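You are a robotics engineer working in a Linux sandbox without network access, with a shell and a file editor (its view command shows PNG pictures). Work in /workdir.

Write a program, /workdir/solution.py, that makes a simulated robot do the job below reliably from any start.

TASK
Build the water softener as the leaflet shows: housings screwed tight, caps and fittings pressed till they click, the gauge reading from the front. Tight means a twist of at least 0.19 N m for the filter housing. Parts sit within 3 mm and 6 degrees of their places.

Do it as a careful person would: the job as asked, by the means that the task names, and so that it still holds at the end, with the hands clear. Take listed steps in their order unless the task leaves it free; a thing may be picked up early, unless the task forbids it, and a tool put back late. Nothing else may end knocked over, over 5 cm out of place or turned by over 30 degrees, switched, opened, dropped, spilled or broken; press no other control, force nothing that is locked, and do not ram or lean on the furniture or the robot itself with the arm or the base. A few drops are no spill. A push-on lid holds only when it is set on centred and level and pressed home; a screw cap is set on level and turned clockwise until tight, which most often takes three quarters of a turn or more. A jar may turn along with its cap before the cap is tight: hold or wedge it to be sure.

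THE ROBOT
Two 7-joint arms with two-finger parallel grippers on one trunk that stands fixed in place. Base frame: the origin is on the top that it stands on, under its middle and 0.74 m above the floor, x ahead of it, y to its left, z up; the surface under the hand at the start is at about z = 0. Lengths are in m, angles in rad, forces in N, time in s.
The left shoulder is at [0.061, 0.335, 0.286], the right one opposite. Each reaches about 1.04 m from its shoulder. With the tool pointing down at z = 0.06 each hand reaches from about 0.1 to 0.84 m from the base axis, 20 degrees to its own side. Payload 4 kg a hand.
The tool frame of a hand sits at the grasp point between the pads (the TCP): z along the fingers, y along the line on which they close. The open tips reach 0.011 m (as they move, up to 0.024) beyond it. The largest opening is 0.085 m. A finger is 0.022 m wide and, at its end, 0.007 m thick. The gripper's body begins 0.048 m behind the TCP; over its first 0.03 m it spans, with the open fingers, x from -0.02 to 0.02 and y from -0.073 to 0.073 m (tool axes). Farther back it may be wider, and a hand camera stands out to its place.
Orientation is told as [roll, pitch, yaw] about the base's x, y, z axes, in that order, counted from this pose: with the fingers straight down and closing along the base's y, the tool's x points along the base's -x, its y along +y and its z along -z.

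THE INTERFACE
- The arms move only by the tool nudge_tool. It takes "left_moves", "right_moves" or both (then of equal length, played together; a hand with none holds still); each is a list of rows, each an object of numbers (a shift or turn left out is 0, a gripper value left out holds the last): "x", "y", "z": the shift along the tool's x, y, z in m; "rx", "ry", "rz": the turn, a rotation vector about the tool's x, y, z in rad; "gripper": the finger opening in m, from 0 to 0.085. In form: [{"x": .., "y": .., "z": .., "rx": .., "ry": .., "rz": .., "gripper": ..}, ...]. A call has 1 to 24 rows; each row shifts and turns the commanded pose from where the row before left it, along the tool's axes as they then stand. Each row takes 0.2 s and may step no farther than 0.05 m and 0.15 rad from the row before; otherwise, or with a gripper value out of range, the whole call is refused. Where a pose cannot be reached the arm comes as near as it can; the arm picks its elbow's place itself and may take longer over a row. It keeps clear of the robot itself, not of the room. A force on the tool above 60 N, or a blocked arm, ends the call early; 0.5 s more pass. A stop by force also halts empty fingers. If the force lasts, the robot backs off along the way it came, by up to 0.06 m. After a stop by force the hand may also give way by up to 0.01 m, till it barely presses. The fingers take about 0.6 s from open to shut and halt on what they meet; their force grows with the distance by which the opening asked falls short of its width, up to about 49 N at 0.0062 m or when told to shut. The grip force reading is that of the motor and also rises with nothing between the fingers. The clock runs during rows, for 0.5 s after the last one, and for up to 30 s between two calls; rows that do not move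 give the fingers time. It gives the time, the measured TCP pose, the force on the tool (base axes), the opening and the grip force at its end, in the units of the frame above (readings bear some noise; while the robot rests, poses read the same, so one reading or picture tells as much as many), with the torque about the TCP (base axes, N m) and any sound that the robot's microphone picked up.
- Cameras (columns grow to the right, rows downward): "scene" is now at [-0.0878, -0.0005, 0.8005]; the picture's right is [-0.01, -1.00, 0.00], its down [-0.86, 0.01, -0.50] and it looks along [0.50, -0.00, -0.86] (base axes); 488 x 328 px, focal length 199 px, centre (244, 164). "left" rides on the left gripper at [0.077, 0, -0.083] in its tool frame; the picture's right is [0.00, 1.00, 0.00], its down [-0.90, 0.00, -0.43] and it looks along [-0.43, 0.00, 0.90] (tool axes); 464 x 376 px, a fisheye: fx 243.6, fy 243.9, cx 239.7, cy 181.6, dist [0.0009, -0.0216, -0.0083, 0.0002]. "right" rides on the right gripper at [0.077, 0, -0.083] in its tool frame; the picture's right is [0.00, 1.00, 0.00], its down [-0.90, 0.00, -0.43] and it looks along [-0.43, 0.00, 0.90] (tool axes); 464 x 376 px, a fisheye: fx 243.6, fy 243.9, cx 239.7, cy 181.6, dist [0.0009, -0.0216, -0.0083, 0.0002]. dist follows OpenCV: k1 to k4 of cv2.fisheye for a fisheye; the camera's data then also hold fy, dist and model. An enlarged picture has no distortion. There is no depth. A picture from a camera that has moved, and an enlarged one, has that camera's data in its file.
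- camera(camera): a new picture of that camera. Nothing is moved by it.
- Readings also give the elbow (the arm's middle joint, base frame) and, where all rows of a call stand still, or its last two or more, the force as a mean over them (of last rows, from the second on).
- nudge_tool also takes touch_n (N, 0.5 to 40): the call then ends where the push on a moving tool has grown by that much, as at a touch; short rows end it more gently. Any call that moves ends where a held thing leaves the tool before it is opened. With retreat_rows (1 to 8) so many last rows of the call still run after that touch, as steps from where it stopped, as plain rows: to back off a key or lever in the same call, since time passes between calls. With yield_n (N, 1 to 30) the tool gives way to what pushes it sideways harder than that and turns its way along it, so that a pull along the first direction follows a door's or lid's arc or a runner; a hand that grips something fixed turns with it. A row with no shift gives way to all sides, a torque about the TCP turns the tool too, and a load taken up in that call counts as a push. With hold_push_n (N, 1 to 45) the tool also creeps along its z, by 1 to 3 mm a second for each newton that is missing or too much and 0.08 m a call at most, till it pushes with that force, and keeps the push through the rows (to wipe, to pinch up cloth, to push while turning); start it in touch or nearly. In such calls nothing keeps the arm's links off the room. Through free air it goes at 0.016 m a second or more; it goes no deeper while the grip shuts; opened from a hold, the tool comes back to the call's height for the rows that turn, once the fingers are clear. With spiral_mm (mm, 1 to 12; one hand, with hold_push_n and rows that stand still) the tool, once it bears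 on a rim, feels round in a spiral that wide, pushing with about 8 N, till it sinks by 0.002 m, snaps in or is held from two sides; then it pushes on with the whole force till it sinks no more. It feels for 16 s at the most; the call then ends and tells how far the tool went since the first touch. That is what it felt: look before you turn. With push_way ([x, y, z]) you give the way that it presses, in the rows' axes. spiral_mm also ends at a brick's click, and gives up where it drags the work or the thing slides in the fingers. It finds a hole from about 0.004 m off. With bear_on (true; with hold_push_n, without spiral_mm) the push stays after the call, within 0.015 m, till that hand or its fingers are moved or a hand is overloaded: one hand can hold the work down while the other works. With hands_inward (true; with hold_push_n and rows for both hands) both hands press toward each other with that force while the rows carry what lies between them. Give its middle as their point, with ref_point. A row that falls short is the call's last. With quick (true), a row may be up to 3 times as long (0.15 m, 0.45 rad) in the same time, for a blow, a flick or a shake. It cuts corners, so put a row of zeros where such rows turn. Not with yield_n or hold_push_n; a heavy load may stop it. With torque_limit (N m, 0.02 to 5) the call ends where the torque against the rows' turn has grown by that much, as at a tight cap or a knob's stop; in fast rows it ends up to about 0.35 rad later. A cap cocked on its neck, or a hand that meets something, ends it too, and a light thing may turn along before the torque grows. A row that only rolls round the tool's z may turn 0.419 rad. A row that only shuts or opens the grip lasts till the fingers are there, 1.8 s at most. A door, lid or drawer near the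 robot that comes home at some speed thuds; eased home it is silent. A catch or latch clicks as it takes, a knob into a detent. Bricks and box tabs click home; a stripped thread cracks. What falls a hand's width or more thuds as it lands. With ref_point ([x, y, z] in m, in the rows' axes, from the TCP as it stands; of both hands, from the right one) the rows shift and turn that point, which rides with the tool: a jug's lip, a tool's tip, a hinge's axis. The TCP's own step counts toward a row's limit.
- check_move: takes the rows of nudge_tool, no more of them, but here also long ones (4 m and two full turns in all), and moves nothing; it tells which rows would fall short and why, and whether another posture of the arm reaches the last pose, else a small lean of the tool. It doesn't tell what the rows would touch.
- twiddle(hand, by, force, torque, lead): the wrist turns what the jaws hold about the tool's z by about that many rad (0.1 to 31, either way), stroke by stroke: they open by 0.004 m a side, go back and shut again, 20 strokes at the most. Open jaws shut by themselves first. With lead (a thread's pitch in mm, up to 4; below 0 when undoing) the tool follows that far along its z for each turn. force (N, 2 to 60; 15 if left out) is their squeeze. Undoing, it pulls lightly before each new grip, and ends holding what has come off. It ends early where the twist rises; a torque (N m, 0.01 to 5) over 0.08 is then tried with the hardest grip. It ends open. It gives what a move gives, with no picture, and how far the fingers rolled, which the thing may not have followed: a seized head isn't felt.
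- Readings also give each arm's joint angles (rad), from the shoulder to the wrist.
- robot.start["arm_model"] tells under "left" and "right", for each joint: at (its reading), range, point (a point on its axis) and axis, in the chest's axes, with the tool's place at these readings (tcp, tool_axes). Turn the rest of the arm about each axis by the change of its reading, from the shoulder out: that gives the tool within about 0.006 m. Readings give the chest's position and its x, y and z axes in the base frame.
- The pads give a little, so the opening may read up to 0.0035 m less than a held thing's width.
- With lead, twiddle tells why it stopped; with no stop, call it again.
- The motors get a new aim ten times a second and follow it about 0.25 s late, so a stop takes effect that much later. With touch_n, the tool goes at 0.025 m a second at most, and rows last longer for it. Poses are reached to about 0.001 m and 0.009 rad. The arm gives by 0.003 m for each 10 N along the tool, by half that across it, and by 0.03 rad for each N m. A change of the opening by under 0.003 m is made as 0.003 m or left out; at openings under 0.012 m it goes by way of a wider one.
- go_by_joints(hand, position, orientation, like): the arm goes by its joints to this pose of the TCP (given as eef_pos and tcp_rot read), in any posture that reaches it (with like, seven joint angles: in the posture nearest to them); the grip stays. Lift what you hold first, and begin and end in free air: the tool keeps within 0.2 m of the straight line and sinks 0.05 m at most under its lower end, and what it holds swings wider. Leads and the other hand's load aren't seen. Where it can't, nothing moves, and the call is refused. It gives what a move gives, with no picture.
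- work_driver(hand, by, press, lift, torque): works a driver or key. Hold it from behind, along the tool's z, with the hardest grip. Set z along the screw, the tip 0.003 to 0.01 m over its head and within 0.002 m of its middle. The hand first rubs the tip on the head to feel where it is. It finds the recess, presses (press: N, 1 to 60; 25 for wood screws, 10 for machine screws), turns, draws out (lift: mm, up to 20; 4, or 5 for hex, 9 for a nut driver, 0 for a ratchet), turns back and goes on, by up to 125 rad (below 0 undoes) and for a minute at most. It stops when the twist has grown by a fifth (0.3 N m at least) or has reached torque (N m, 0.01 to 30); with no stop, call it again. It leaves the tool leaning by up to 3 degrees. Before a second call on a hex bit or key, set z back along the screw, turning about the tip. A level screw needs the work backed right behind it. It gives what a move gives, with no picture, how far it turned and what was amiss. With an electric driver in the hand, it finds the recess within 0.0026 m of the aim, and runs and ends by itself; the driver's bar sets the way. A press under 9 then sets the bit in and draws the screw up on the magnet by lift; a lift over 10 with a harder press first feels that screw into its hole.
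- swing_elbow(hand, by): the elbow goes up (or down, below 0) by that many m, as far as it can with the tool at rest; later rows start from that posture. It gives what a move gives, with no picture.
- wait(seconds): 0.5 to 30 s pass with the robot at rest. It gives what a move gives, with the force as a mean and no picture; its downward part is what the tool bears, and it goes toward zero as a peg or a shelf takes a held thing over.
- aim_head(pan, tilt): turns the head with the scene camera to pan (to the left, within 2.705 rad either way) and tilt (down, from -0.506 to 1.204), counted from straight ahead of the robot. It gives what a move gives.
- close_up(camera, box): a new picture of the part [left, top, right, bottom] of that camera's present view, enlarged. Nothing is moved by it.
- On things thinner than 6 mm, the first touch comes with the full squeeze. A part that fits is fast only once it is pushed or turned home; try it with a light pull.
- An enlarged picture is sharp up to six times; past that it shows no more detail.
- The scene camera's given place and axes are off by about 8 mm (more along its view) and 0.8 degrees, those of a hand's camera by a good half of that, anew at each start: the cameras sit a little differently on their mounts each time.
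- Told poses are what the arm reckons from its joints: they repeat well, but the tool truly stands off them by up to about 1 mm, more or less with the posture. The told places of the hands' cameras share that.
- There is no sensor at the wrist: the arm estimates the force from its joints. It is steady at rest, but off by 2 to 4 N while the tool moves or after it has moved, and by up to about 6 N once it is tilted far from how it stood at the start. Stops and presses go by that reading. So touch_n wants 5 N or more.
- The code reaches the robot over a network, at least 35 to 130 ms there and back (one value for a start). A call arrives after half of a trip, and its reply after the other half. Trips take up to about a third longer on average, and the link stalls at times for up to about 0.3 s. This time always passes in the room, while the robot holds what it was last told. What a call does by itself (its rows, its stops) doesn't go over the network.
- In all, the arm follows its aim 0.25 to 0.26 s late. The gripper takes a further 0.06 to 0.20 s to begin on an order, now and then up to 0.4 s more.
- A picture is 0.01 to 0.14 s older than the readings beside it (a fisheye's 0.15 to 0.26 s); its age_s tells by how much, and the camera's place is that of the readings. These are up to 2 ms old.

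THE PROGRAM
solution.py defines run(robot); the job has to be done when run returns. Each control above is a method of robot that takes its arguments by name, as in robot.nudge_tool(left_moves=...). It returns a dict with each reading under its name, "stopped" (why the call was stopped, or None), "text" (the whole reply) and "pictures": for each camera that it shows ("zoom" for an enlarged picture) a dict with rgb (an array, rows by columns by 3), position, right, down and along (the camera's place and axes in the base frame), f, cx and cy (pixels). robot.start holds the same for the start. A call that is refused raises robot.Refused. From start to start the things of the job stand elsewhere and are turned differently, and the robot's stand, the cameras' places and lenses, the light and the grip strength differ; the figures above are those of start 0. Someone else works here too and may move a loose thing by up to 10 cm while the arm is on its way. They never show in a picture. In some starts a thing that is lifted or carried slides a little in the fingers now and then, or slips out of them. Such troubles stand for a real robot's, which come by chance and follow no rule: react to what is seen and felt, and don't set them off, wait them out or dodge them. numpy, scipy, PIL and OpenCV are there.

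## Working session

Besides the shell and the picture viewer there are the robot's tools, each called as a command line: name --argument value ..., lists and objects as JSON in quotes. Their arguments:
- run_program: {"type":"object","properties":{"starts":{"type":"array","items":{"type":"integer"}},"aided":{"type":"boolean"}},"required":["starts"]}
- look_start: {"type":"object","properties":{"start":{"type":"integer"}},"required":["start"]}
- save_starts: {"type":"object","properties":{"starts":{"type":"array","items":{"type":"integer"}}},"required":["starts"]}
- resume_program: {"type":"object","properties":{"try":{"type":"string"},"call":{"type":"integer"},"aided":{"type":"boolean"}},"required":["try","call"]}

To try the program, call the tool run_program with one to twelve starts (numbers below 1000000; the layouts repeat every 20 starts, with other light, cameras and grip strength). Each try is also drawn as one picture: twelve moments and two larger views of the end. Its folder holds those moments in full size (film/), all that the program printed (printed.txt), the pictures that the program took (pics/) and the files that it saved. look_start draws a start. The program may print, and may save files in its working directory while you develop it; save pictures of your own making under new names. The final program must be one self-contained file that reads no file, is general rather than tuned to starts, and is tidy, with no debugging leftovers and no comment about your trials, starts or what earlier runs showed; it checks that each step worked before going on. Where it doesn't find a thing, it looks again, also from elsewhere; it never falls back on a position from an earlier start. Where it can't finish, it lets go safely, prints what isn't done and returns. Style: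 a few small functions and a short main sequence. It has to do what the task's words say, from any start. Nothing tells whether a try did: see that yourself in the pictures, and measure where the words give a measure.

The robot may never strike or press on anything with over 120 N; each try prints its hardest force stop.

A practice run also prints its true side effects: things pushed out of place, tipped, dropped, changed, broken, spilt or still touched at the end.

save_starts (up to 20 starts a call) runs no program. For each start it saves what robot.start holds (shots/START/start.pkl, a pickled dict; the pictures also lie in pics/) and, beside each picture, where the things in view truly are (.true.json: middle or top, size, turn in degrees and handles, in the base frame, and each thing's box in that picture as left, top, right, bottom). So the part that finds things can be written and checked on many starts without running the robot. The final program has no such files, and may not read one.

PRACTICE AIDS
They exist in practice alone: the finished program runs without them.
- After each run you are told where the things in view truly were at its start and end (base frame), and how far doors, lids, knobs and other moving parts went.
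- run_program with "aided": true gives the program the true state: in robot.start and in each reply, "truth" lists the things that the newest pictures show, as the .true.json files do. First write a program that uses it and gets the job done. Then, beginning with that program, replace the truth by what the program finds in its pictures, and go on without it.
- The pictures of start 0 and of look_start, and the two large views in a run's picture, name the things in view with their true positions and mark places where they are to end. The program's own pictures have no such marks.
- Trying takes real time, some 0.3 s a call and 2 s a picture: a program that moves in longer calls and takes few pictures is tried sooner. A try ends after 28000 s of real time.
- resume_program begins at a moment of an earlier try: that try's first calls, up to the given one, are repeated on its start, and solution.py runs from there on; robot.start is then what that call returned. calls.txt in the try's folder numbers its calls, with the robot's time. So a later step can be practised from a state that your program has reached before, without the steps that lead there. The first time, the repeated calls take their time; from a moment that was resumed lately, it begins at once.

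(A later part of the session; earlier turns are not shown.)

```bash
cd /workdir && cat src/c_plan.py
```

```text
# ---------------------------------------------------------------- the table and the plans made for it

@dataclass(eq=False)
class Thing:
    kind: Kind
    pose: np.ndarray
    seated: bool = False

    @property
    def pitch(self):
        """0 if it stands upright, a quarter turn if it lies, half a turn if it is upside down."""
        return LYING * np.round(np.arccos(np.clip(self.pose[2, 2], -1, 1)) / LYING)

    @property
    def middle(self):
        return carry(self.pose, [(0, 0, self.kind.height / 2)])[0]

    @property
    def place(self):
        """The point under its middle on which it rests."""
        return self.middle - (0, 0, self.kind.radius if self.pitch == LYING else self.kind.height / 2)

    def pillars(self):
        """Upright cylinders that cover it, as rows of x, y, radius, top."""
        kind = self.kind
        if self.pitch == 0:
            return [(*self.pose[:2, 3], drum.radius, self.pose[2, 3] + drum.top) for drum in kind.body]
        axis = carry(self.pose, np.outer(np.linspace(0, kind.height, 5), (0, 0, 1)))
        return [(x, y, kind.radius, z + kind.radius * np.sin(self.pitch)) for x, y, z in axis]


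def resting(kind, places, headings, pitch):
    """The poses of a part that rests on each of these places in each of these headings."""
    middles = np.reshape(places, (-1, 1, 3)) + (0, 0, kind.radius if pitch == LYING else kind.height / 2)
    return (frame(middles, turn("z", headings) @ turn("y", pitch)) @ frame((0, 0, -kind.height / 2))).reshape(-1, 4, 4)


class Table:
    """What is known to stand where."""

    def __init__(self):
        self.base, self.things = None, []
        self.spots = []         # flat places on which parts were found standing
        self.glimpses = []      # places where the scene camera clearly showed a part

    def move_base(self, pose):
        for thing in self.things:
            if thing.seated:
                thing.pose = pose @ np.linalg.inv(self.base) @ thing.pose
        self.base = pose

    def missing(self):
        return Counter(kind for kind, _ in STEPS) - Counter(thing.kind for thing in self.things)

    def places(self):
        return np.array([self.base[:3, 3], *self.spots, *self.glimpses, *(thing.place for thing in self.things)])

    def off_base(self, points):
        return (abs((points[..., :2] - self.base[:2, 3]) @ self.base[:2, :2]) - BASE_HALF).max(-1)

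    def pillars(self, without):
        studs = [(*post, *size) for post in POSTS for size in ((0.0245, 0.046), (0.006, 0.086))]
        studs = np.array(studs + [(*fitting, FITTING_TOP) for fitting in FITTINGS.values()])
        studs[:, :2] = studs[:, :2] @ self.base[:2, :2].T + self.base[:2, 3]
        return np.array([*studs, *(pillar for thing in self.things if thing is not without for pillar in thing.pillars())])

    def room(self, points):
        """How far points stay inside the space taken to be free of the leaflet and the walls. It stands on the area
        that the robot and the parts span, widens a little upward and takes in the elbows' ways round the shoulders."""
        places, flat, height = self.places()[:, :2], points.reshape(-1, 3)[:, :2], points[..., 2]
        sides = ConvexHull(np.vstack([places, carry(self.base, BASE_CORNERS)[:, :2], ROBOT_OUTLINE])).equations
        outside = (points[..., :2] @ sides[:, :2].T + sides[:, 2]).max(-1)
        from_place, from_shoulder = (cdist(flat, some).min(1).reshape(height.shape) for some in (places, ROBOT_PILLARS[-2:, :2]))
        over_table = np.minimum(0.55 * height - np.minimum(outside, from_place - 0.05), 0.15 - outside)
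        return np.maximum(over_table, np.minimum(0.38 - from_shoulder, height - 0.4))

    def distance(self, points, without=None, robot=True):
        """How far points are from the nearest known thing."""
        pillars = np.vstack([self.pillars(without), ROBOT_PILLARS]) if robot else self.pillars(without)
        flat, height = points.reshape(-1, 3)[:, :2], points[..., 2]
        beside = (cdist(flat, pillars[:, :2]) - pillars[:, 2]).reshape(*height.shape, len(pillars))
        clear = np.maximum(beside, height[..., None] - pillars[:, 3]).min(-1)
        return np.minimum(clear, np.maximum(self.off_base(points), height - BASE_TOP))

    def clearance(self, points, radii, without=None, robot=True):
        """How far each sphere stays from everything."""
        return np.min([self.distance(points, without, robot), points[..., 2], self.room(points)], 0) - radii

    def admits(self, thing):
        """Whether a thing could be where it seems to be without standing in another."""
        return self.distance(thing.middle[None], thing)[0] > 0.6 * min(thing.kind.radius, thing.kind.height / 2)


@dataclass
class Plan:
    cost: float
    arm: Arm
    width: float            # of the part between the fingers
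    grasp: np.ndarray       # the tool's pose in the part's frame
    goal: np.ndarray        # the part's pose at the end
    final: bool = False     # the goal is its seat


def opening(width):
    return min(width + 0.014, 0.085)


def pinches(point, width, headings, centred=False):
    """Tool poses in these headings and in several leans whose fingertips reach down to a point."""
    poses = []
    for lean in np.arange(7) * 0.15:
        out = 0.011 * np.cos(lean) if centred else np.clip(0.0015 / max(np.tan(lean), 1e-6), 0.003, 0.011)
        axes = turn("y", lean) @ DOWN
        pose = frame((out, 0, 0) - axes @ (-0.011, 0, fingertip(width)), axes) @ spin([0, np.pi][:1 + (lean > 0)])
        poses.append((frame(point, turn("z", headings))[:, None] @ pose).reshape(-1, 4, 4))
    return np.concatenate(poses)


def grasps(thing):
    """The ways to hold a thing, by its sides or by its ends: each as its width and its tool poses."""
    kind, across = thing.kind, 2 * thing.kind.radius
    if thing.pitch != LYING:
        return [(across, pinches(thing.place + (0, 0, kind.low), across, HEADINGS))]
    along = np.arctan2(thing.pose[1, 2], thing.pose[0, 2]) + HEADINGS[::12]
    flank = carry(thing.pose, [(0, 0, max(0.3 * kind.height, 0.0135))])[0] - (0, 0, min(kind.radius - 0.002, 0.011))
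    ways = [(across, pinches(flank, across, along, True)), (kind.height, pinches(thing.middle, kind.height, along + np.pi / 2))]
    return [way for way in ways if way[0] < 0.075]


def rate(arm, table, poses, width, rise, without=None):
    """The cost of coming down to each pose from a height above it, and the posture up there."""
    low, low_room = arm.solve(poses)
    high, high_room = arm.solve(raised(poses, rise))
    room, lean = np.minimum(low_room, high_room), np.arccos(np.clip(-poses[:, 2, 2], -1, 1))
    cost = 8 * np.maximum(0.25 - room, 0) + 3 * np.maximum(abs(high - low).max(1) - 0.5, 0) + lean + 1.5 * lean ** 2 + 0.5 * (lean > 0.1)
    cost[room < 0.03] = np.inf
    for some in np.array_split(np.flatnonzero(room >= 0.03), 1 + len(poses) // 300):
        if len(some):
            points, radii = arm.body(low[some], width)
            clear = table.clearance(points, radii, without)
            cost[some] += np.where(clear.min(1) > 0.0005, 0, np.inf) + (np.maximum(1 - clear[:, radii > 0] / 0.025, 0) ** 2).sum(1)
    return cost, high


def plan_move(arms, table, thing, goals, rise, shunned=()):
    """The cheapest arm and grasp that take a thing from where it is to one of the goal poses."""
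    best = None
    for (rank, arm), (width, picks) in product(enumerate(arms), grasps(thing)):
        cost, pick_joints = rate(arm, table, picks, opening(width), HOVER, thing)
        detour = np.linalg.norm(thing.middle - arm.shoulder) - np.linalg.norm(thing.middle - arms[1 - rank].shoulder)
        cost += 0.6 * abs(pick_joints - arm.joints).max(1) + 2.5 * rank + 25 * max(detour - 0.05, 0)
        for pose in shunned:
            cost[(abs(picks[:, :3, 1] @ pose[:3, 1]) > 0.9) & (np.linalg.norm(picks[:, :2, 3] - pose[:2, 3], axis=1) < 0.03)] = np.inf
        chosen = [i for i in np.argsort(cost)[:max(2000 // len(goals), 12)] if np.isfinite(cost[i])]
        if not chosen:
            continue
        holds = np.linalg.inv(thing.pose) @ picks[chosen]
        place_cost, place_joints = rate(arm, table, (goals @ holds[:, None]).reshape(-1, 4, 4), opening(width), rise, thing)
        way = abs(place_joints.reshape(len(chosen), -1, 7) - pick_joints[chosen, None]).max(2)
        total = cost[chosen, None] + place_cost.reshape(way.shape) + 0.8 * way
        i, j = np.unravel_index(total.argmin(), total.shape)
        if total[i, j] < (best.cost if best else np.inf):
            best = Plan(total[i, j], arm, width, holds[i], goals[j])
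    return best


def routes(arm, goal):
    """Ever higher ways to a pose, each as its stops and their postures: directly, or by way of the line's middle."""
    for level in np.arange(min(arm.aim[2, 3], goal[2, 3]), 0.42, 0.02):
        start, end = (raised(pose, max(level - pose[2, 3], 0)) for pose in (arm.aim, goal))
        joints, room = arm.solve(np.array([start, end]))
        if level <= arm.aim[2, 3]:
            joints[0], room[0] = arm.joints, 1
        if room.min() > 0:
            yield [start, end], joints
            middle = frame((start[:3, 3] + end[:3, 3]) / 2, arm.forward(joints.mean(0)[None])[0][0, :3, :3])
            between, room = arm.solve(middle[None])
            if room > 0:
                yield [start, middle, end], np.vstack([joints[0], between, joints[1]])


def travel(arm, table, goal):
    """Takes the hand to a pose, as low over the table as clears everything on the way."""
    best = -0.03, None, None
    for stops, joints in routes(arm, goal):
        way = np.linspace(joints[:-1], joints[1:], 24).reshape(-1, 7)
        clear = table.clearance(*arm.body(way, arm.width, arm.load()), arm.held and arm.held[0], False).min()
        if clear > best[0] + 0.002:
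            best = clear, stops, joints
        if clear > 0.014:
            break
    _, stops, joints = best
    if stops is None:
        raise Trouble("there is no free way for the hand")
    if stops[0][2, 3] > arm.aim[2, 3] + 0.002:
        arm.slide(stops[0])
    for stop, posture in zip(stops[1:], joints[1:]):
        if not arm.swing(stop, posture):
            hops = np.linspace(arm.joints, posture, 5)[1:-1]
            if not (all(arm.swing(*hop) for hop in zip(arm.forward(hops)[0], hops)) and arm.swing(stop, posture)):
                raise Trouble("the arm did not get there")
    if stops[-1][2, 3] > goal[2, 3] + 0.002:
        arm.slide(goal)


def make_room(idle, busy, table, poses):
    """Moves the idle arm aside if it stands in the way of the other one's poses."""
    stops = np.vstack([busy.joints, busy.solve(np.array(poses))[0]])
    swept = busy.body(np.concatenate([np.linspace(a, b, 6) for a, b in zip(stops, stops[1:])]), 0.06)

    def distance(joints, others, sizes):
        """As seen from above, so that the arms never cross."""
        others, sizes = others[:, sizes > 0.02, :2].reshape(-1, 2), np.tile(sizes[sizes > 0.02], len(others))
        points, radii = idle.body(joints, idle.width)
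        return np.array([(cdist(p[radii > 0.01, :2], others) - sizes - radii[radii > 0.01, None]).min() for p in points])

    if distance(idle.joints[None], *swept)[0] > 0.06:
        return
    places = np.array([idle.shoulder * (1, 1, 0) + (reach * np.cos(a), reach * np.sin(a), 0.3) for a in HEADINGS for reach in (0.2, 0.28, 0.38, 0.5)])
    places = places[((places[:, 0] > 0.17) | (places[:, 1] / idle.shoulder[1] > 0.5)) & (table.room(places) > 0.05)]
    parks = frame(places[:, None], turn("z", HEADINGS[::4]) @ DOWN).reshape(-1, 4, 4)
    cost, joints = rate(idle, table, parks, idle.width, 0)
    free = np.isfinite(cost)
    cost[free] += 0.5 * abs(joints[free] - idle.joints).max(1) - 40 * np.minimum(distance(joints[free], *swept), 0.18)
    standing = busy.body(busy.joints[None], busy.width)
    for i in np.argsort(cost)[:min(free.sum(), 60)]:
        cost[i] -= 100 - 100 * max(0.04 - distance(np.linspace(idle.joints, joints[i], 8)[2:], *standing).min(), 0)
    travel(idle, table, parks[cost.argmin()])


def go(arms, arm, table, *poses):
    """Takes an arm to the first of some poses, with the other one out of the way of them all."""
    arms.sort(key=lambda other: other is not arm)
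    make_room(arms[1], arm, table, poses)
    travel(arm, table, poses[0])


def withdraw(arm, table):
    """Draws the hand from wherever it starts up and in, to the space over the work area."""
    pose = raised(arm.aim, max(0.3 - arm.aim[2, 3], 0))
    inward = (table.base[:3, 3] + arm.shoulder) / 2 - pose[:3, 3]
    poses = frame(pose[:3, 3] + np.outer(np.arange(8) / 10, inward * (1, 1, 0)), pose[:3, :3])
    clear = table.clearance(*arm.body(arm.solve(poses)[0], arm.width), robot=False).min(1)
    arm.slide(poses[np.minimum(clear, 0.04).argmax()])
```

```bash
cd /workdir && cat src/d_see.py
```

```text
# ---------------------------------------------------------------- seeing

class View:
    """A picture and the camera that took it."""

    def __init__(self, picture, correction=np.eye(4)):
        self.picture, self.shades = picture, {}
        self.pose = correction @ frame(picture["position"], np.column_stack([picture[axis] for axis in ("right", "down", "along")]))
        self.logs = np.log(cv2.GaussianBlur(picture["rgb"].astype(np.float32), (0, 0), 0.7) + 10)

    @property
    def eye(self):
        return self.pose[:3, 3]

    def project(self, points):
        camera, local = self.picture, (points - self.eye) @ self.pose[:3, :3]
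        flat = local[..., :2] / np.maximum(local[..., 2:], 1e-3)
        if camera.get("model") == "fisheye":
            off = np.linalg.norm(flat, axis=-1, keepdims=True) + 1e-9
            angle = np.arctan(off)
            flat = flat / off * angle * np.polyval([*camera["dist"][::-1], 1], angle ** 2)
        return flat * (camera["f"], camera.get("fy", camera["f"])) + (camera["cx"] - 0.5, camera["cy"] - 0.5)

    def shade(self, colour):
        """How much each pixel is of a colour: about 1 on it and 0 on grey. Without a colour: all three channels."""
        if colour is None:
            return self.logs / 0.3
        if colour not in self.shades:
            hue = (self.logs[..., 0] - self.logs[..., 1]) + 1j * (self.logs[..., 1] - self.logs[..., 2])
            if isinstance(colour, complex):
                shade = np.maximum((hue / colour).real - 1.2 * abs((hue / colour).imag), 0)
            else:
                shade = (self.logs.mean(2) - 4.5) / colour - 2 * abs(hue)
            self.shades[colour] = shade.astype(np.float32)[..., None]
        return self.shades[colour]

    def sample(self, colour, pixels):
        """The shade at these pixels; not a number outside the picture."""
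        shade, at = self.shade(colour), np.moveaxis(pixels[..., ::-1], -1, 0)
        return np.stack([map_coordinates(shade[..., i], at, order=1, cval=np.nan) for i in range(shade.shape[2])], -1)

    def contrast(self, colour, lines, band):
        """For each piece of some closed lines: how clearly the colour ends there, and its length in the picture."""
        pixels = self.project(lines)
        step = np.roll(pixels, -1, 1) - np.roll(pixels, 1, 1)
        length = np.linalg.norm(step, axis=-1) + 1e-9
        normal = step[..., ::-1] * (1, -1) / length[..., None]
        normal *= np.sign(np.sum(normal * (pixels - pixels.mean(1, keepdims=True)) * length[..., None], (1, 2)))[:, None, None]
        normal *= np.maximum(band * self.picture["f"] / np.linalg.norm(lines[:, :1] - self.eye, axis=-1), 1.5)[..., None]
        shades = self.sample(colour, pixels + np.multiply.outer((-1.2, -0.5, 0.5, 1.2), normal))
        drop = (shades[0] + shades[1] - shades[2] - shades[3]) / 2
        return np.nan_to_num(np.tanh(2 * (np.linalg.norm(drop, axis=-1) / 2 if colour is None else drop[..., 0]))), length


def outline(drum, eyes):
    """The closed line round what is seen of a drum from each of these points."""
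    x, y, z = (eyes - (drum.x, drum.y, 0)).T[..., None]
    facing, half = np.arctan2(y, x), np.arccos(np.minimum(drum.radius / np.hypot(x, y), 1))
    arc, flank = np.linspace(-1, 1, 21), np.linspace(1, 0, 8)[1:-1]
    upper = np.where((z > drum.top) & (not drum.wall), facing + np.pi + arc * (np.pi - half), facing - arc * half)
    lower = np.where((z < drum.bottom) & (not drum.wall), facing + np.pi - arc * (np.pi - half), facing + arc * half)
    angles = np.hstack([upper, facing - half + 0 * flank, lower, facing + half + 0 * flank])
    up = np.r_[1 + 0 * arc, flank, 0 * arc, flank[::-1]]
    radius, height = drum.radius - drum.wall * up, drum.bottom + (drum.top - drum.bottom) * up
    return np.stack([drum.x + radius * np.cos(angles), drum.y + radius * np.sin(angles), height + 0 * angles], -1)


def polygon(corners, pieces):
    return np.linspace(corners, np.roll(corners, -1, 0), pieces, endpoint=False, axis=1).reshape(-1, 3)


BOSS = Drum(BASE_TOP, 0.046, 0.0245)
BASE_EDGE = [(WHITE, polygon(BASE_CORNERS, 12))]
BASE_BOSSES = [(GREY, BOSS._replace(x=x, y=y)) for x, y in POSTS]
BASE_BRASS = [(BRASS, Drum(BASE_TOP, FITTING_TOP, radius, x, y)) for x, y, radius in FITTINGS.values()]
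BASE_MARKS = BASE_BOSSES + BASE_BRASS
TICK = polygon([(0.0085, -0.0005, 0), (0.0118, -0.0005, 0), (0.0118, 0.0005, 0), (0.0085, 0.0005, 0)], 2)
DIAL = ([(NEEDLE, polygon([(-0.0008, -0.0016, 0.022), (0.0009, -0.0027, 0.022), (-0.0082, -0.007, 0.022)], 5))]
        + [(BLACK, carry(frame((0, -0.0015, 0.022), turn("z", angle)), TICK)) for angle in np.radians(np.arange(-30, 211, 30))])


def match(views, looks, poses, band):
    """How well the pictures show something of these looks at each pose, from about 0 to 1."""
    total = 0
    for view in views:
        eyes, pieces = np.einsum("nij,ni->nj", poses[:, :3, :3], view.eye - poses[:, :3, 3]), []
        for colour, shape in looks:
            lines = outline(shape, eyes) if isinstance(shape, Drum) else shape
            pieces.append(view.contrast(colour, carry(poses, lines), band))
        clear, length = np.concatenate(pieces, 2)
        total = total + np.sum(clear * length, 1) / (length.sum(1) + 8)
    return total / len(views)


def climb(views, looks, pose, moves, steps, pivot=(0, 0, 0)):
    """Betters a pose by ever smaller moves, each a shift and a turn about the pivot; gives it with its match."""
    moves = np.array(list(product((0, -1, 1), repeat=len(moves)))) @ np.array(moves, float)
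    for step in steps:
        for _ in range(8):
            centre, rotations = carry(pose, [pivot])[0], Rotation.from_rotvec(step * moves[:, 3:]).as_matrix()
            trials = frame(centre + step * moves[:, :3] - rotations @ centre, rotations) @ pose
            scores = match(views, looks, trials, max(1.5 * step, 0.0006))
            pose = trials[scores.argmax()]
            if scores.argmax() == 0:
                break
    return pose, scores.max()


def peaks(scores, points, count, apart):
    """The indices of the best scores whose points lie apart."""
    scores, found = scores.copy(), []
    while len(found) < count and len(scores) and scores.max() > 0:
        found.append(scores.argmax())
        scores[np.linalg.norm(points - points[found[-1]], axis=1) < apart] = 0
    return found


def places_in(view, spacing, height):
    """A grid of the table's places that a view shows at this height."""
    grid = np.mgrid[-0.15:1:spacing, -0.85:0.85:spacing, 0:1].reshape(3, -1).T
    return grid[np.isfinite(view.sample(WHITE, view.project(grid + (0, 0, height))))[:, 0]]


def fit_base(view, pose, steps):
    return climb([view], BASE_MARKS + BASE_EDGE, pose, [EAST, NORTH, (0, 0, 0, 0, 0, 9)], steps)


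def find_base(view):
    """The likeliest pose of the base in a wide picture, and its match."""
    places = places_in(view, 0.007, BASE_TOP)
    bosses = places[peaks(match([view], [(GREY, BOSS)], frame(places), 0.006), places, 120, 0.015)]
    poses = (frame(bosses[:, None], turn("z", np.arange(72) * np.pi / 36)) @ frame((0, -POSTS[1][1], 0))).reshape(-1, 4, 4)
    scores = match([view], BASE_EDGE, poses, 0.008) + match([view], BASE_BOSSES, poses, 0.006)
    fits = [fit_base(view, pose, (0.004, 0.002)) for pose in poses[peaks(scores, poses[:, :3, 3], 4, 0.04)]]
    return max(fits, key=lambda fit: fit[1], default=(None, 0))


def sight_marks(view, base, marks, least):
    """Those of the base's marks that a view shows this clearly, each as its place on the base and in the room."""
    for colour, drum in marks:
        pose, clear = climb([view], [(colour, drum)], base, [EAST, NORTH], 0.002 / 2 ** np.arange(5))
        mark = np.array([(drum.x, drum.y, drum.top)])
        if clear > least:
            yield colour, mark, carry(pose, mark)


def refine_base(views, base, rough):
    """The base's pose by its sockets and pins, sought round a rough pose, and how many of them agree with it."""
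    sights = [(mark, place, view.eye[2] ** 2 / np.sum((place - view.eye) ** 2))
              for view in views for _, mark, place in sight_marks(view, rough, BASE_BRASS, 0.55)]

    def moved(x):
        return base @ frame((*x[:2], 0), turn("z", x[2]))

    def misses(x):
        return np.ravel([weight * (carry(moved(x), mark) - place)[0, :2] / 0.0005 for mark, place, weight in sights])

    x = least_squares(lambda x: np.r_[misses(x), x / (0.002, 0.002, 0.02)], np.zeros(3), loss="soft_l1", x_scale=0.001).x
    return moved(x), np.sum(np.hypot(*misses(x).reshape(-1, 2).T) < 2)


def calibrate(shots, base):
    """The camera's true place on the tool and the base's pose, from wide pictures of the base with their tool poses."""
    sights = []
    for picture, tool in shots:
        view = View(picture)
        rough, _ = fit_base(view, base, (0.008, 0.004, 0.002, 0.001))
        sights += [(view, view.pose, tool, mark, view.project(place), 1 if colour == BRASS else 0.5)
                   for colour, mark, place in sight_marks(view, rough, BASE_MARKS, 0.45)]

    def unpack(x):
        return frame(x[:3], Rotation.from_rotvec(x[3:6]).as_matrix()), base @ frame((*x[6:8], 0), turn("z", x[8]))

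    def misses(x):
        mount, pose = unpack(x)
        for view, told, tool, mark, pixel, weight in sights:
            view.pose = tool @ mount @ np.linalg.inv(tool) @ told
            yield weight * (view.project(carry(pose, mark)) - pixel)[0]
        yield x[:6] / np.repeat((0.02, 0.04), 3)

    result = least_squares(lambda x: np.concatenate(list(misses(x))), np.zeros(9), loss="soft_l1", f_scale=0.3, x_scale=0.001)
    return *unpack(result.x), len(sights), np.percentile(abs(result.fun), 75)


def around(place, reach, spacing):
    """A grid of level places round one."""
    side = np.arange(-(reach // spacing), reach // spacing + 1) * spacing
    return place + np.array([(x, y, 0) for x in side for y in side])


def settle(views, kind, pose, steps):
    """Betters the pose of a thing that rests on the table, at the height that it has."""
    turning = [(0, 0, 0, 0, 0, 2 / kind.height)] * int(Thing(kind, pose).pitch == LYING)
    return climb(views, kind.looks, pose, [EAST, NORTH] + turning, steps, (0, 0, kind.height / 2))


def locate(views, thing, reach):
    """The likeliest pose of a thing near its supposed one, standing or lying, and its match."""
    kind, spacing = thing.kind, min(thing.kind.radius / 3, 0.004)
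    starts = [frame(around(np.zeros(3), reach, spacing)) @ thing.pose]
    if thing.pitch:
        starts.append(resting(kind, around(thing.place, reach, spacing), [0], 0))
    if kind is not GAUGE:
        places = around(thing.place, reach + kind.height / 4, 1.5 * spacing)
        starts += [resting(kind, places, headings, LYING) for headings in (HEADINGS[::4], HEADINGS[2::4])]
    starts = [poses[match(views, kind.looks, poses, 1.3 * spacing).argmax()] for poses in starts]
    starts += [pose @ frame((0, 0, kind.height), turn("x", np.pi)) for pose in starts if Thing(kind, pose).pitch == LYING]
    fits = [settle(views, kind, pose, (0.002, 0.001, 0.0005)) for pose in starts]
    return fits[np.argmax([score + 0.03 * (i == 0) for i, (_, score) in enumerate(fits)])]


def read_dial(views, pose):
    """The gauge's pose by the marks on its dial, and their match."""
    poses = (frame(around(np.zeros(3), 0.0031, 0.001))[:, None] @ pose @ spin(np.arange(72) * np.pi / 36)).reshape(-1, 4, 4)
    start = poses[match(views, DIAL, poses, 0.001).argmax()]
    return climb(views, DIAL, start, [EAST, NORTH, (0, 0, 0, *(90 * pose[:3, 2]))], (0.0004, 0.0002, 0.0001))


def examine(views, thing, reach, trust=1, doubt=0.01):
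    """The exact pose of a thing in enlarged pictures, or None. A thing that is expected there is taken on more trust.
    Several pictures also tell on what it stands, if they show it beyond doubt."""
    kind, (pose, _) = thing.kind, locate(views, thing, reach)
    found = Thing(kind, pose)
    ray, height = views[0].eye - found.middle, found.place[2]
    fits = []
    for floor in [height] + [floor for floor in FLOORS if len(views) > 1 and 0.001 < abs(floor - height) < 0.01]:
        start = frame(ray / ray[2] * (floor - height)) @ pose
        fits.append(read_dial(views, start) if kind is GAUGE else settle(views, kind, start, (0.0005, 0.00025, 0.00012)))
    pose, clear = fits[np.argmax([score + doubt * (i == 0) for i, (_, score) in enumerate(fits)])]
    return pose if clear * trust > kind.sure else None


def detect(view, kind, table):
    """The things of a kind that a wide picture may show and the table doesn't list, each with its match."""
    colour, drum = kind.looks[0]
    spacing = min(kind.radius / 2, 0.005)
    places = places_in(view, spacing, drum.top)
    places = places[cdist(places, table.places()).min(1) < 0.55]
    places[:, 2] = np.where(table.off_base(places) < 0, BASE_TOP, FLOORS[1])
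    toward = (view.eye - places) * (1, 1, 0)
    fronts = places + (0, 0, (drum.top + drum.bottom) / 2) + 0.7 * drum.radius * toward / np.linalg.norm(toward, axis=1)[:, None]
    shown = cv2.dilate(view.shade(colour), np.ones((9, 9)) if drum.wall else None)
    places = places[map_coordinates(shown, view.project(fronts).T[::-1], order=0) > 0.4]
    places = places[np.linalg.norm(places - view.eye, axis=1) < 1.6 * view.eye[2]]
    places = places[table.distance(places + (0, 0, 0.004)) > 0.002]
    scores = np.concatenate([match([view], kind.looks[:1], frame(some), 1.2 * spacing) for some in np.array_split(places, 8)])
    fits = [locate([view], Thing(kind, frame(places[i])), spacing) for i in peaks(scores - 0.15, places, 6, 1.7 * kind.radius)]
    return [(Thing(kind, pose), clear) for pose, clear in fits]
```

```bash
cd /workdir && cat src/e_find.py src/f_work.py
```

```text
# ---------------------------------------------------------------- finding things

def span(kind):
    """The width of an enlarged picture of a thing."""
    return 0.04 + np.hypot(kind.height, 2 * kind.radius)


def scene_tiles(robot):
    """The middle of the scene camera's view in six enlarged pictures."""
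    boxes = [[left, top, left + 122, top + 122] for left in (76, 183, 290) for top in (55, 160)]
    return [robot.close_up(camera="scene", box=box)["pictures"]["zoom"] for box in boxes]


def spot_base(robot, arms):
    """The base's rough pose by the scene camera, which looks again with the hands raised and the head turned."""
    pose, clear = find_base(View(robot.start["pictures"]["scene"]))
    for pan in (0, 0.5, -0.5):
        if clear > 0.62:
            break
        for arm in arms:
            arm.slide(frame((-0.04, 0.1 * arm.shoulder[1], 0.03)) @ arm.aim)
        robot.aim_head(pan=pan, tilt=1.0)
        pose, clear = max((pose, clear), find_base(View(robot.camera(camera="scene")["pictures"]["scene"])), key=lambda fit: fit[1])
    if clear < 0.45:
        raise Trouble("the base is not to be seen")
    return pose


def tour(arms, arm, table, height):
    """Wide views of the base from two places in two headings, with the tool's poses."""
    poses = frame(raised(table.base, height)[:3, 3], turn("z", HEADINGS) @ DOWN)[:, None] @ frame([(0, -0.055, 0), (0, 0.055, 0)])
    cost, joints = rate(arm, table, poses.reshape(-1, 4, 4), arm.width, 0)
    cost = np.minimum(cost, 100).reshape(-1, 2).sum(1)
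    way = abs(joints[::2] - arm.joints).max(1)[:, None] + abs(joints[::2, None] - joints[::2]).max(2)
    total = cost[:, None] + cost + way + 8 * np.maximum(np.cos(HEADINGS[:, None] - HEADINGS), -0.8)
    first, second = np.unravel_index(total.argmin(), total.shape)
    poses = [*poses[first], *poses[second]]
    for i in range(4):
        go(arms, arm, table, *poses[i:])
        yield arm.look(), arm.pose


def calibrate_arm(arms, arm, table):
    """Finds how the hand's camera sits on the tool; gives the base's pose as this arm sees it."""
    for _ in range(3):
        shots = list(tour(arms, arm, table, 0.18))
        rough, clear = max((find_base(view) for view, _ in shots[::-3]), key=lambda fit: fit[1])
        if clear > 0.4:
            mount, base, sights, miss = calibrate([(view.picture, tool) for view, tool in shots], rough)
            table.base = base
            if sights >= 16 and miss < 0.6:
                arm.mount = mount
                return base
    raise Trouble("the hand's camera does not show the base clearly")


def outlook(arms, table, point, slant=0, unlike=None):
    """Brings a hand's camera to where it sees a point: with at least this slant, and not from the given place."""
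    options = []
    for rank, arm in enumerate(arms):
        shifts = frame([(x, y, -0.26) for x in (0, 0.1) for y in (-0.2, -0.1, 0, 0.1, 0.2)])
        poses = np.vstack([arm.aim[None], *(frame(point * (1, 1, 0), turn("z", HEADINGS[::2]) @ DOWN)[:, None] @ shifts)])
        cost, joints = rate(arm, table, poses, arm.width, 0)
        cost += 1 + rank + abs(joints - arm.joints).max(1)
        cost[0] = 0
        eyes = carry(poses, [CAMERA])[:, 0]
        x, y, z = np.einsum("nij,ni->jn", poses[:, :3, :3], point - eyes)
        cost[(x < -0.6 * z) | (x > 0.15 * z) | (abs(y) > 0.62 * z) | (z > 0.45)] = np.inf
        hidden = table.distance(np.linspace(point, eyes, 30)[3:]).min(0) < 0.012
        cost += 8 * hidden + 8 * (np.hypot(x, y) < slant * z)
        if unlike is not None:
            cost[np.linalg.norm(eyes - unlike, axis=1) < 0.1] = np.inf
        options.append((cost.min(), cost.argmin(), arm, poses[cost.argmin()]))
    cost, index, arm, pose = min(options, key=lambda option: option[0])
    if np.isinf(cost):
        raise Trouble("no camera gets near enough")
    if index:
        go(arms, arm, table, pose)
    return arm


def confirm(arms, table, hint, seen_from):
    """Looks closely, from another place, at what seemed to be a thing, and lists it if it is one."""
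    try:
        arm = outlook(arms, table, hint.middle, 0.3 * (hint.kind is HOUSING), seen_from)
    except Trouble:
        return
    hint.pose = examine([arm.look(hint.middle, span(hint.kind) + 0.03)], hint, 0.02)
    if hint.pose is not None and table.admits(hint):
        table.things.append(hint)


def follow_hints(arms, table, views):
    """Tries what some wide views show of the missing things, the likeliest first."""
    for kind in (RING, HOUSING, CAP, RESIN, INLET, OUTLET, SEDIMENT, CARBON, GAUGE, KNOB):
        if kind in table.missing():
            hints = [(clear - 0.6 * max(cdist([hint.place], table.places()).min() - 0.1, 0), hint, view.eye)
                     for view in views for hint, clear in detect(view, kind, table)]
            for worth, hint, eye in sorted(hints, key=lambda entry: -entry[0])[:8]:
                if worth > 0.7 * kind.sure and kind in table.missing() and table.admits(hint):
                    confirm(arms, table, hint, eye)


def overviews(arms, table, near):
    """Wide views from ever more places, beginning near one."""
    eye, grid = None, np.mgrid[0:0.9:0.17, -0.68:0.7:0.17, 0:1].reshape(3, -1).T
    grid = grid[cdist(grid, table.places()).min(1) < 0.2]
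    for count, point in enumerate([near, near, *grid[np.argsort(np.linalg.norm(grid - near, axis=1))]]):
        if count == 2:
            scene = View(arms[0].robot.camera(camera="scene")["pictures"]["scene"])
            shift = table.base[:3, 3] - fit_base(scene, table.base, (0.016, 0.008, 0.004, 0.002))[0][:3, 3]
            yield [View(tile, frame(shift)) for tile in scene_tiles(arms[0].robot)]
        try:
            view = outlook(arms, table, point + (0, 0, 0.02), 0.3, eye).look()
        except Trouble:
            continue
        eye = view.eye
        yield [view]


def search(arms, table, near):
    """Looks for the missing things until all are found or no view is left."""
    if table.missing():
        for views in overviews(arms, table, near):
            follow_hints(arms, table, views)
            if not table.missing():
                break


def survey(robot, arms, table):
    """Finds the base, calibrates the hands' cameras on it and finds the parts."""
    table.base = rough = spot_base(robot, arms)
    tiles = scene_tiles(robot)
    table.glimpses = [hint.place for tile, kind in product(tiles, (RING, HOUSING))
                      for hint, clear in detect(View(tile), kind, table) if clear > 0.65 and hint.pitch == 0]
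    for arm in arms:
        withdraw(arm, table)
    arms.sort(key=lambda arm: np.linalg.norm(arm.aim[:2, 3] - rough[:2, 3]))
    first, second = (calibrate_arm(arms, arm, table) for arm in tuple(arms))
    if gap(first, second)[0] < 0.004:
        table.base = frame((first[:3, 3] + second[:3, 3]) / 2, Rotation.from_matrix([first[:3, :3], second[:3, :3]]).mean().as_matrix())
    follow_hints(arms, table, [View(tile, frame(table.base[:3, 3] - rough[:3, 3])) for tile in tiles])
    table.glimpses = []
    search(arms, table, table.places().mean(0))
    table.spots = [thing.place for thing in table.things if thing.pitch == 0]


def check_base(arms, arm, table):
    """Corrects the base's pose from where the hand is; if that shows too little, the hand goes round to find it."""
    view = arm.look()
    pose, marks = refine_base([view], table.base, fit_base(view, table.base, (0.004, 0.002, 0.001))[0])
    if marks < 1 + (abs(carry(pose, BASE_CORNERS) - carry(table.base, BASE_CORNERS)).max() > 0.0016):
        views = [view for view, _ in tour(arms, arm, table, 0.28)]
        poses = (frame(around(np.zeros(3), 0.12, 0.008))[:, None] @ table.base @ spin(np.arange(-6, 7) * 0.08)).reshape(-1, 4, 4)
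        start = poses[match(views[::2], BASE_EDGE, poses, 0.008).argmax()]
        rough, _ = climb(views, BASE_MARKS + BASE_EDGE, start, [EAST, NORTH, (0, 0, 0, 0, 0, 9)], (0.004, 0.002, 0.001))
        pose, marks = refine_base(views, rough, rough)
        if marks < 3:
            raise Trouble("the base is not to be seen")
    table.move_base(pose)
# ---------------------------------------------------------------- handling

def approach(arms, table, thing, plan):
    """Lowers the open fingers round a thing, which is looked at from two heights on the way."""
    arm, kind, views = plan.arm, thing.kind, []
    go(arms, arm, table, raised(thing.pose @ plan.grasp, HOVER), raised(plan.goal @ plan.grasp, HOVER))
    arm.grip(opening(plan.width))
    for height in (0.025, 0):
        views.append(arm.look(thing.middle, span(kind)))
        on_spot = any(np.linalg.norm(thing.place - spot) < 0.02 for spot in table.spots)
        before, pose = thing.pose, examine(views, thing, 0.012, 1.4, 0.12 if on_spot else 0.01)
        if pose is None:
            table.things.remove(thing)
            raise Trouble("it is no longer where it was")
        thing.pose = pose
        if gap(before, pose)[1] > 0.3 or np.isinf(rate(arm, table, pose @ plan.grasp[None], opening(plan.width), 0, thing)[0][0]):
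            raise Trouble("it needs another grasp")
        arm.slide(raised(pose @ plan.grasp, height), 0.005, rest=1, touch_n=8)
        if gap(arm.pose, raised(pose @ plan.grasp, height))[0] > 0.003:
            raise Blocked("the hand did not get round it")


def pick(arms, table, thing, plan):
    """Takes a thing and lifts it."""
    arm, kind = plan.arm, thing.kind
    approach(arms, table, thing, plan)
    arm.grip(plan.width - kind.squeeze)
    if not arm.holds(plan.width):
        raise Blocked("the fingers did not close on it")
    hold = np.linalg.inv(arm.pose) @ thing.pose
    centre = carry(hold, [(0, 0, kind.height / 2)])[0]
    arm.held = thing, frame((0, -centre[1], 0)) @ hold
    if thing.pitch == LYING:
        arm.held = thing, arm.held[1] @ squared(arm.held[1], kind)
    arm.rise(0.03)


def squared(hold, kind):
    """The turn about its middle by which the jaws set a lying thing square to them."""
    axis = hold[:3, 2]
    square = axis * ((0, 1, 0) if abs(axis[1]) > 0.7 else (1, 0, 1))
    rotation = hold[:3, :3].T @ Rotation.align_vectors([square], [axis])[0].as_matrix() @ hold[:3, :3]
    return frame((0, 0, kind.height / 2), rotation) @ frame((0, 0, -kind.height / 2))


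def aim_load(arm, plan):
    """The tool's pose that puts the held thing on its goal, after a look whether it has slid down or turned."""
    thing, hold = arm.held
    if not arm.holds(plan.width):
        raise Trouble("it slipped out of the fingers")
    view = arm.look(Thing(thing.kind, arm.pose @ hold).middle, span(thing.kind) - 0.02)
    sunk = frame(np.outer(np.arange(-3, 40), (0, 0, -0.001))) @ arm.pose @ hold
    scores = match([view], thing.kind.looks, sunk, 0.0012)
    if scores.max() > scores[:6].max() + 0.17:
        hold = np.linalg.inv(arm.pose) @ sunk[scores.argmax()]
    if thing.kind is GAUGE:
        pose, clear = read_dial([view], arm.pose @ hold)
        hold = hold @ spin(turned(arm.pose @ hold, pose) * (clear > GAUGE.sure))
    arm.held = thing, hold
    return plan.goal @ np.linalg.inv(hold)


def turned(a, b):
    """The angle about its own axis by which one pose is turned against another."""
    return Rotation.from_matrix(a[:3, :3].T @ b[:3, :3]).as_rotvec()[2]


def release(arm):
    thing, hold = arm.held
    thing.pose, arm.held = arm.pose @ hold, None
    arm.grip(opening(arm.width))


def set_down(arm, table, plan):
    """Sets the held thing on a free spot."""
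    thing = arm.held[0]
    travel(arm, table, raised(plan.goal @ np.linalg.inv(arm.held[1]), 0.03))
    arm.lower(raised(aim_load(arm, plan), -0.006))
    release(arm)
    thing.pose = plan.goal
    arm.rise(0.05)


def insert(arms, table, plan):
    """Lowers the held thing on to its seat, feeling for the way if it lands on a rim."""
    arm, thing = plan.arm, plan.arm.held[0]
    kind, seat = thing.kind, np.linalg.inv(table.base) @ plan.goal
    above = raised(seat @ np.linalg.inv(arm.held[1]), kind.entry + 0.03)
    travel(arm, table, table.base @ above)
    check_base(arms, arm, table)
    if gap(arm.pose, table.base @ above)[0] > 0.012:
        travel(arm, table, table.base @ above)
    plan.goal = table.base @ seat
    tool = aim_load(arm, plan)
    arm.slide(raised(tool, max(arm.pose[2, 3] - tool[2, 3], kind.entry + 0.012)), 0.01, rest=1)
    if not arm.lower(raised(tool, -0.008)):
        raise Trouble("there was nothing under it")
    limit = tool[2, 3] + {"rest": 0.007, "click": 0.005, "screw": 0.0105}[kind.joint]
    if arm.pose[2, 3] > limit:
        arm.push(8 if kind.joint == "rest" else 12, spiral_mm=4)
    if arm.pose[2, 3] > limit and not arm.clicked:
        raise Trouble("it did not go on to its seat")


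def reach_over(arms, table, thing, height, width):
    """Brings a hand, pointing down and opened this wide, over a seated thing; gives the pose in which its fingertips
    are at this height over the thing's foot."""
    poses = frame(thing.pose[:3, 3] + (0, 0, height + fingertip(width)), turn("z", HEADINGS) @ DOWN)
    options = []
    for rank, arm in enumerate(arms):
        ways = np.vstack([frame(poses[:1, :3, 3], turn("z", turned(poses[0], arm.aim) * -1) @ DOWN), poses])
        cost, joints = rate(arm, table, ways, width, 0.03, thing)
        cost += 5 * rank + abs(joints - arm.joints).max(1)
        options.append((cost.min(), arm, ways[cost.argmin()]))
    cost, arm, pose = min(options, key=lambda option: option[0])
    if np.isinf(cost):
        raise Trouble("no hand gets at it")
    go(arms, arm, table, raised(pose, thing.kind.height - height + 0.02))
    arm.grip(width)
    return arm, pose


def feel_top(arms, table, thing, force=0):
    """Touches or presses a thing with the shut fingers; gives how far it stands above its seat."""
    arm, pose = reach_over(arms, table, thing, thing.kind.height, 0)
    arm.lower(raised(pose, -0.008))
    if force:
        arm.push(force)
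    proud = arm.pose[2, 3] - pose[2, 3]
    arm.rise(0.02)
    return proud


def let_go(arm, goal):
    """Leaves the held thing on its seat and lifts the fingers clear of it."""
    thing = arm.held[0]
    release(arm)
    thing.pose, thing.seated = goal, True
    arm.rise(thing.kind.height - thing.kind.low + 0.02)
    return thing


def press_home(arms, table, plan):
    arm = plan.arm
    if not arm.clicked:
        arm.push(45)
    thing = let_go(arm, plan.goal)
    for _ in range(2):
        if not any(arm.clicked for arm in arms):
            feel_top(arms, table, thing, 54)
    if not any(arm.clicked for arm in arms):
        thing.seated = False
        raise Trouble("it did not click")


def screw_home(arms, table, plan):
    arm, thing = plan.arm, let_go(plan.arm, plan.goal)
    arm, pose = reach_over(arms, table, thing, HOUSING.low + 0.006, opening(2 * HOUSING.radius))
    arm.lower(pose)
    for _ in range(4):
        reply = arm.keep(arm.robot.twiddle(hand=arm.side, by=6.3, force=30, torque=0.45, lead=3))
        if reply["stopped"]:
            break
    arm.aim = arm.pose
    arm.rise(0.04)
    proud = feel_top(arms, table, thing)
    if "torque asked" not in str(reply["stopped"]) or abs(proud) > 0.0025:
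        thing.seated = False
        raise Trouble("it did not screw tight")


def check_seated(arms, table, thing):
    """Makes sure by the camera, if need be from a second place, that a thing stands on its seat."""
    arm, eye = arms[0], None
    for _ in range(3):
        view = (arm if eye is None else outlook(arms, table, thing.middle, 0.3, eye)).look(thing.middle, span(thing.kind))
        pose, eye = examine([view], thing, 0.008, 1.7), view.eye
        if pose is not None and pose[2, 2] > 0.9 and gap(pose, thing.pose)[0] < 0.007:
            return
    table.things.remove(thing)
    raise Trouble("it is not on its seat")


def true_up_gauge(arms, table, gauge):
    """Turns the seated gauge until it reads from the front."""
    arm = arms[0]
    arm.rise(0.02)
    for _ in range(5):
        pose, clear = read_dial([arm.look(gauge.middle, span(GAUGE))], gauge.pose)
        error = turned(pose, table.base)
        if clear > GAUGE.sure and abs(error) < 0.04:
            return
        arm, grasp = reach_over(arms, table, gauge, GAUGE.low, opening(2 * GAUGE.radius))
        if clear > GAUGE.sure:
            arm.lower(grasp)
            arm.grip(0)
            arm.slide(frame(grasp[:3, 3], turn("z", error + 0.02 * np.sign(error)) @ grasp[:3, :3]), rest=2)
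            arm.grip(opening(2 * GAUGE.radius))
            arm.rise(0.04)
    raise Trouble("it does not read from the front")


# ---------------------------------------------------------------- the job

def free_spots(table, thing):
    """The spots on which there is room for a thing, the nearest first."""
    spots = np.array(table.spots).reshape(-1, 3)
    spots = spots[table.distance(spots, thing) > max(thing.kind.radius, thing.kind.height / 2) + 0.006]
    return spots[np.argsort(np.linalg.norm(spots - thing.place, axis=1))]


def next_move(arms, table, thing, seat, shunned=(), moves=3):
    """The first of at most so many moves that take a thing to its seat, by way of standing or lying on a spot."""
    kind, spots = thing.kind, free_spots(table, thing)
    seats = table.base @ frame(seat) @ spin([0] if kind is GAUGE else HEADINGS)
    plan = thing.pitch == 0 and plan_move(arms, table, thing, seats, kind.entry + 0.03, shunned)
    if plan:
        plan.final = True
        return plan
    standing = [resting(kind, spot, HEADINGS[::2], 0) for spot in spots[:13 if moves == 3 else 3]]
    lying = resting(kind, spots[:3], HEADINGS[::4], LYING)[:, None]
    for choices, left in ((standing, 1), (lying, 2))[:moves - 1]:
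        plans = []
        for goals in choices if thing.pitch <= LYING or left == 2 else ():
            plan = plan_move(arms, table, thing, goals, 0.03, shunned)
            onward = plan and next_move(arms, table, Thing(kind, plan.goal), seat, (), left)
            if onward:
                plan.cost += onward.cost
                plans.append(plan)
        if plans:
            return min(plans, key=lambda plan: plan.cost)
    return None


def recover(arms, table):
    """After a mishap: puts down what is still held, or strikes off what is lost, and lifts the hand."""
    arm = arms[0]
    arm.aim = arm.pose
    if arm.held and arm.holds(2 * arm.held[0].kind.radius) | arm.holds(arm.held[0].kind.height):
        thing, hold = arm.held
        arm.rise(thing.kind.entry + 0.02)
        spots = free_spots(table, thing)
        goals = resting(thing.kind, spots, HEADINGS, Thing(thing.kind, arm.pose @ hold).pitch)
        cost, joints = rate(arm, table, goals @ np.linalg.inv(hold), opening(arm.width), 0.03, thing)
        goal = goals[np.argmin(cost + abs(joints - arm.joints).max(1))]
        go(arms, arm, table, raised(goal @ np.linalg.inv(hold), 0.03))
        arm.lower(raised(arm.aim, -0.045))
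        release(arm)
        thing.pose = goal
    elif arm.held:
        table.things.remove(arm.held[0])
        arm.held = None
    if arm.width < 0.08:
        arm.grip(arm.width + 0.012)
    arm.rise(0.06 * (arm.pose[2, 3] < 0.22))


def fit_part(arms, table, kind, seat):
    """Does one step of the leaflet, trying afresh after each mishap."""
    shunned, near = [], table.base[:3, 3]
    for _ in range(10):
        try:
            search(arms, table, near)
            loose = [thing for thing in table.things if thing.kind is kind and not thing.seated]
            if not loose:
                raise Trouble("it is not to be seen")
            thing = min(loose, key=lambda thing: np.linalg.norm(thing.place - table.base[:3, 3]))
            plan = next_move(arms, table, thing, seat, shunned) or next_move(arms, table, thing, seat)
            if not plan:
                raise Trouble("no hand gets at it")
            pick(arms, table, thing, plan)
            if not plan.final:
                set_down(plan.arm, table, plan)
                continue
            for arm in arms:
                arm.clicked = False
            insert(arms, table, plan)
            if kind.joint == "rest":
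                let_go(plan.arm, plan.goal)
            else:
                (press_home if kind.joint == "click" else screw_home)(arms, table, plan)
            check_seated(arms, table, thing)
            return thing
        except Trouble as trouble:
            print(f"{kind.name}: {trouble}")
            near = arms[0].pose[:3, 3] * (1, 1, 0)
            if isinstance(trouble, Blocked):
                shunned.append(arms[0].pose)
            recover(arms, table)
    raise Trouble(f"the {kind.name} could not be fitted")


def run(robot):
    arms, table, done = [Arm(robot, "left"), Arm(robot, "right")], Table(), 0
    try:
        survey(robot, arms, table)
        for kind, seat in STEPS:
            thing = fit_part(arms, table, kind, seat)
            if kind is GAUGE:
                true_up_gauge(arms, table, thing)
            done += 1
        print("The water softener is built.")
    except Trouble as trouble:
        print(f"Stopped, as {trouble}. Not done: {', '.join(kind.name for kind, _ in STEPS[done:])}.")
    arms[0].rise(max(0.24 - arms[0].pose[2, 3], 0))
```

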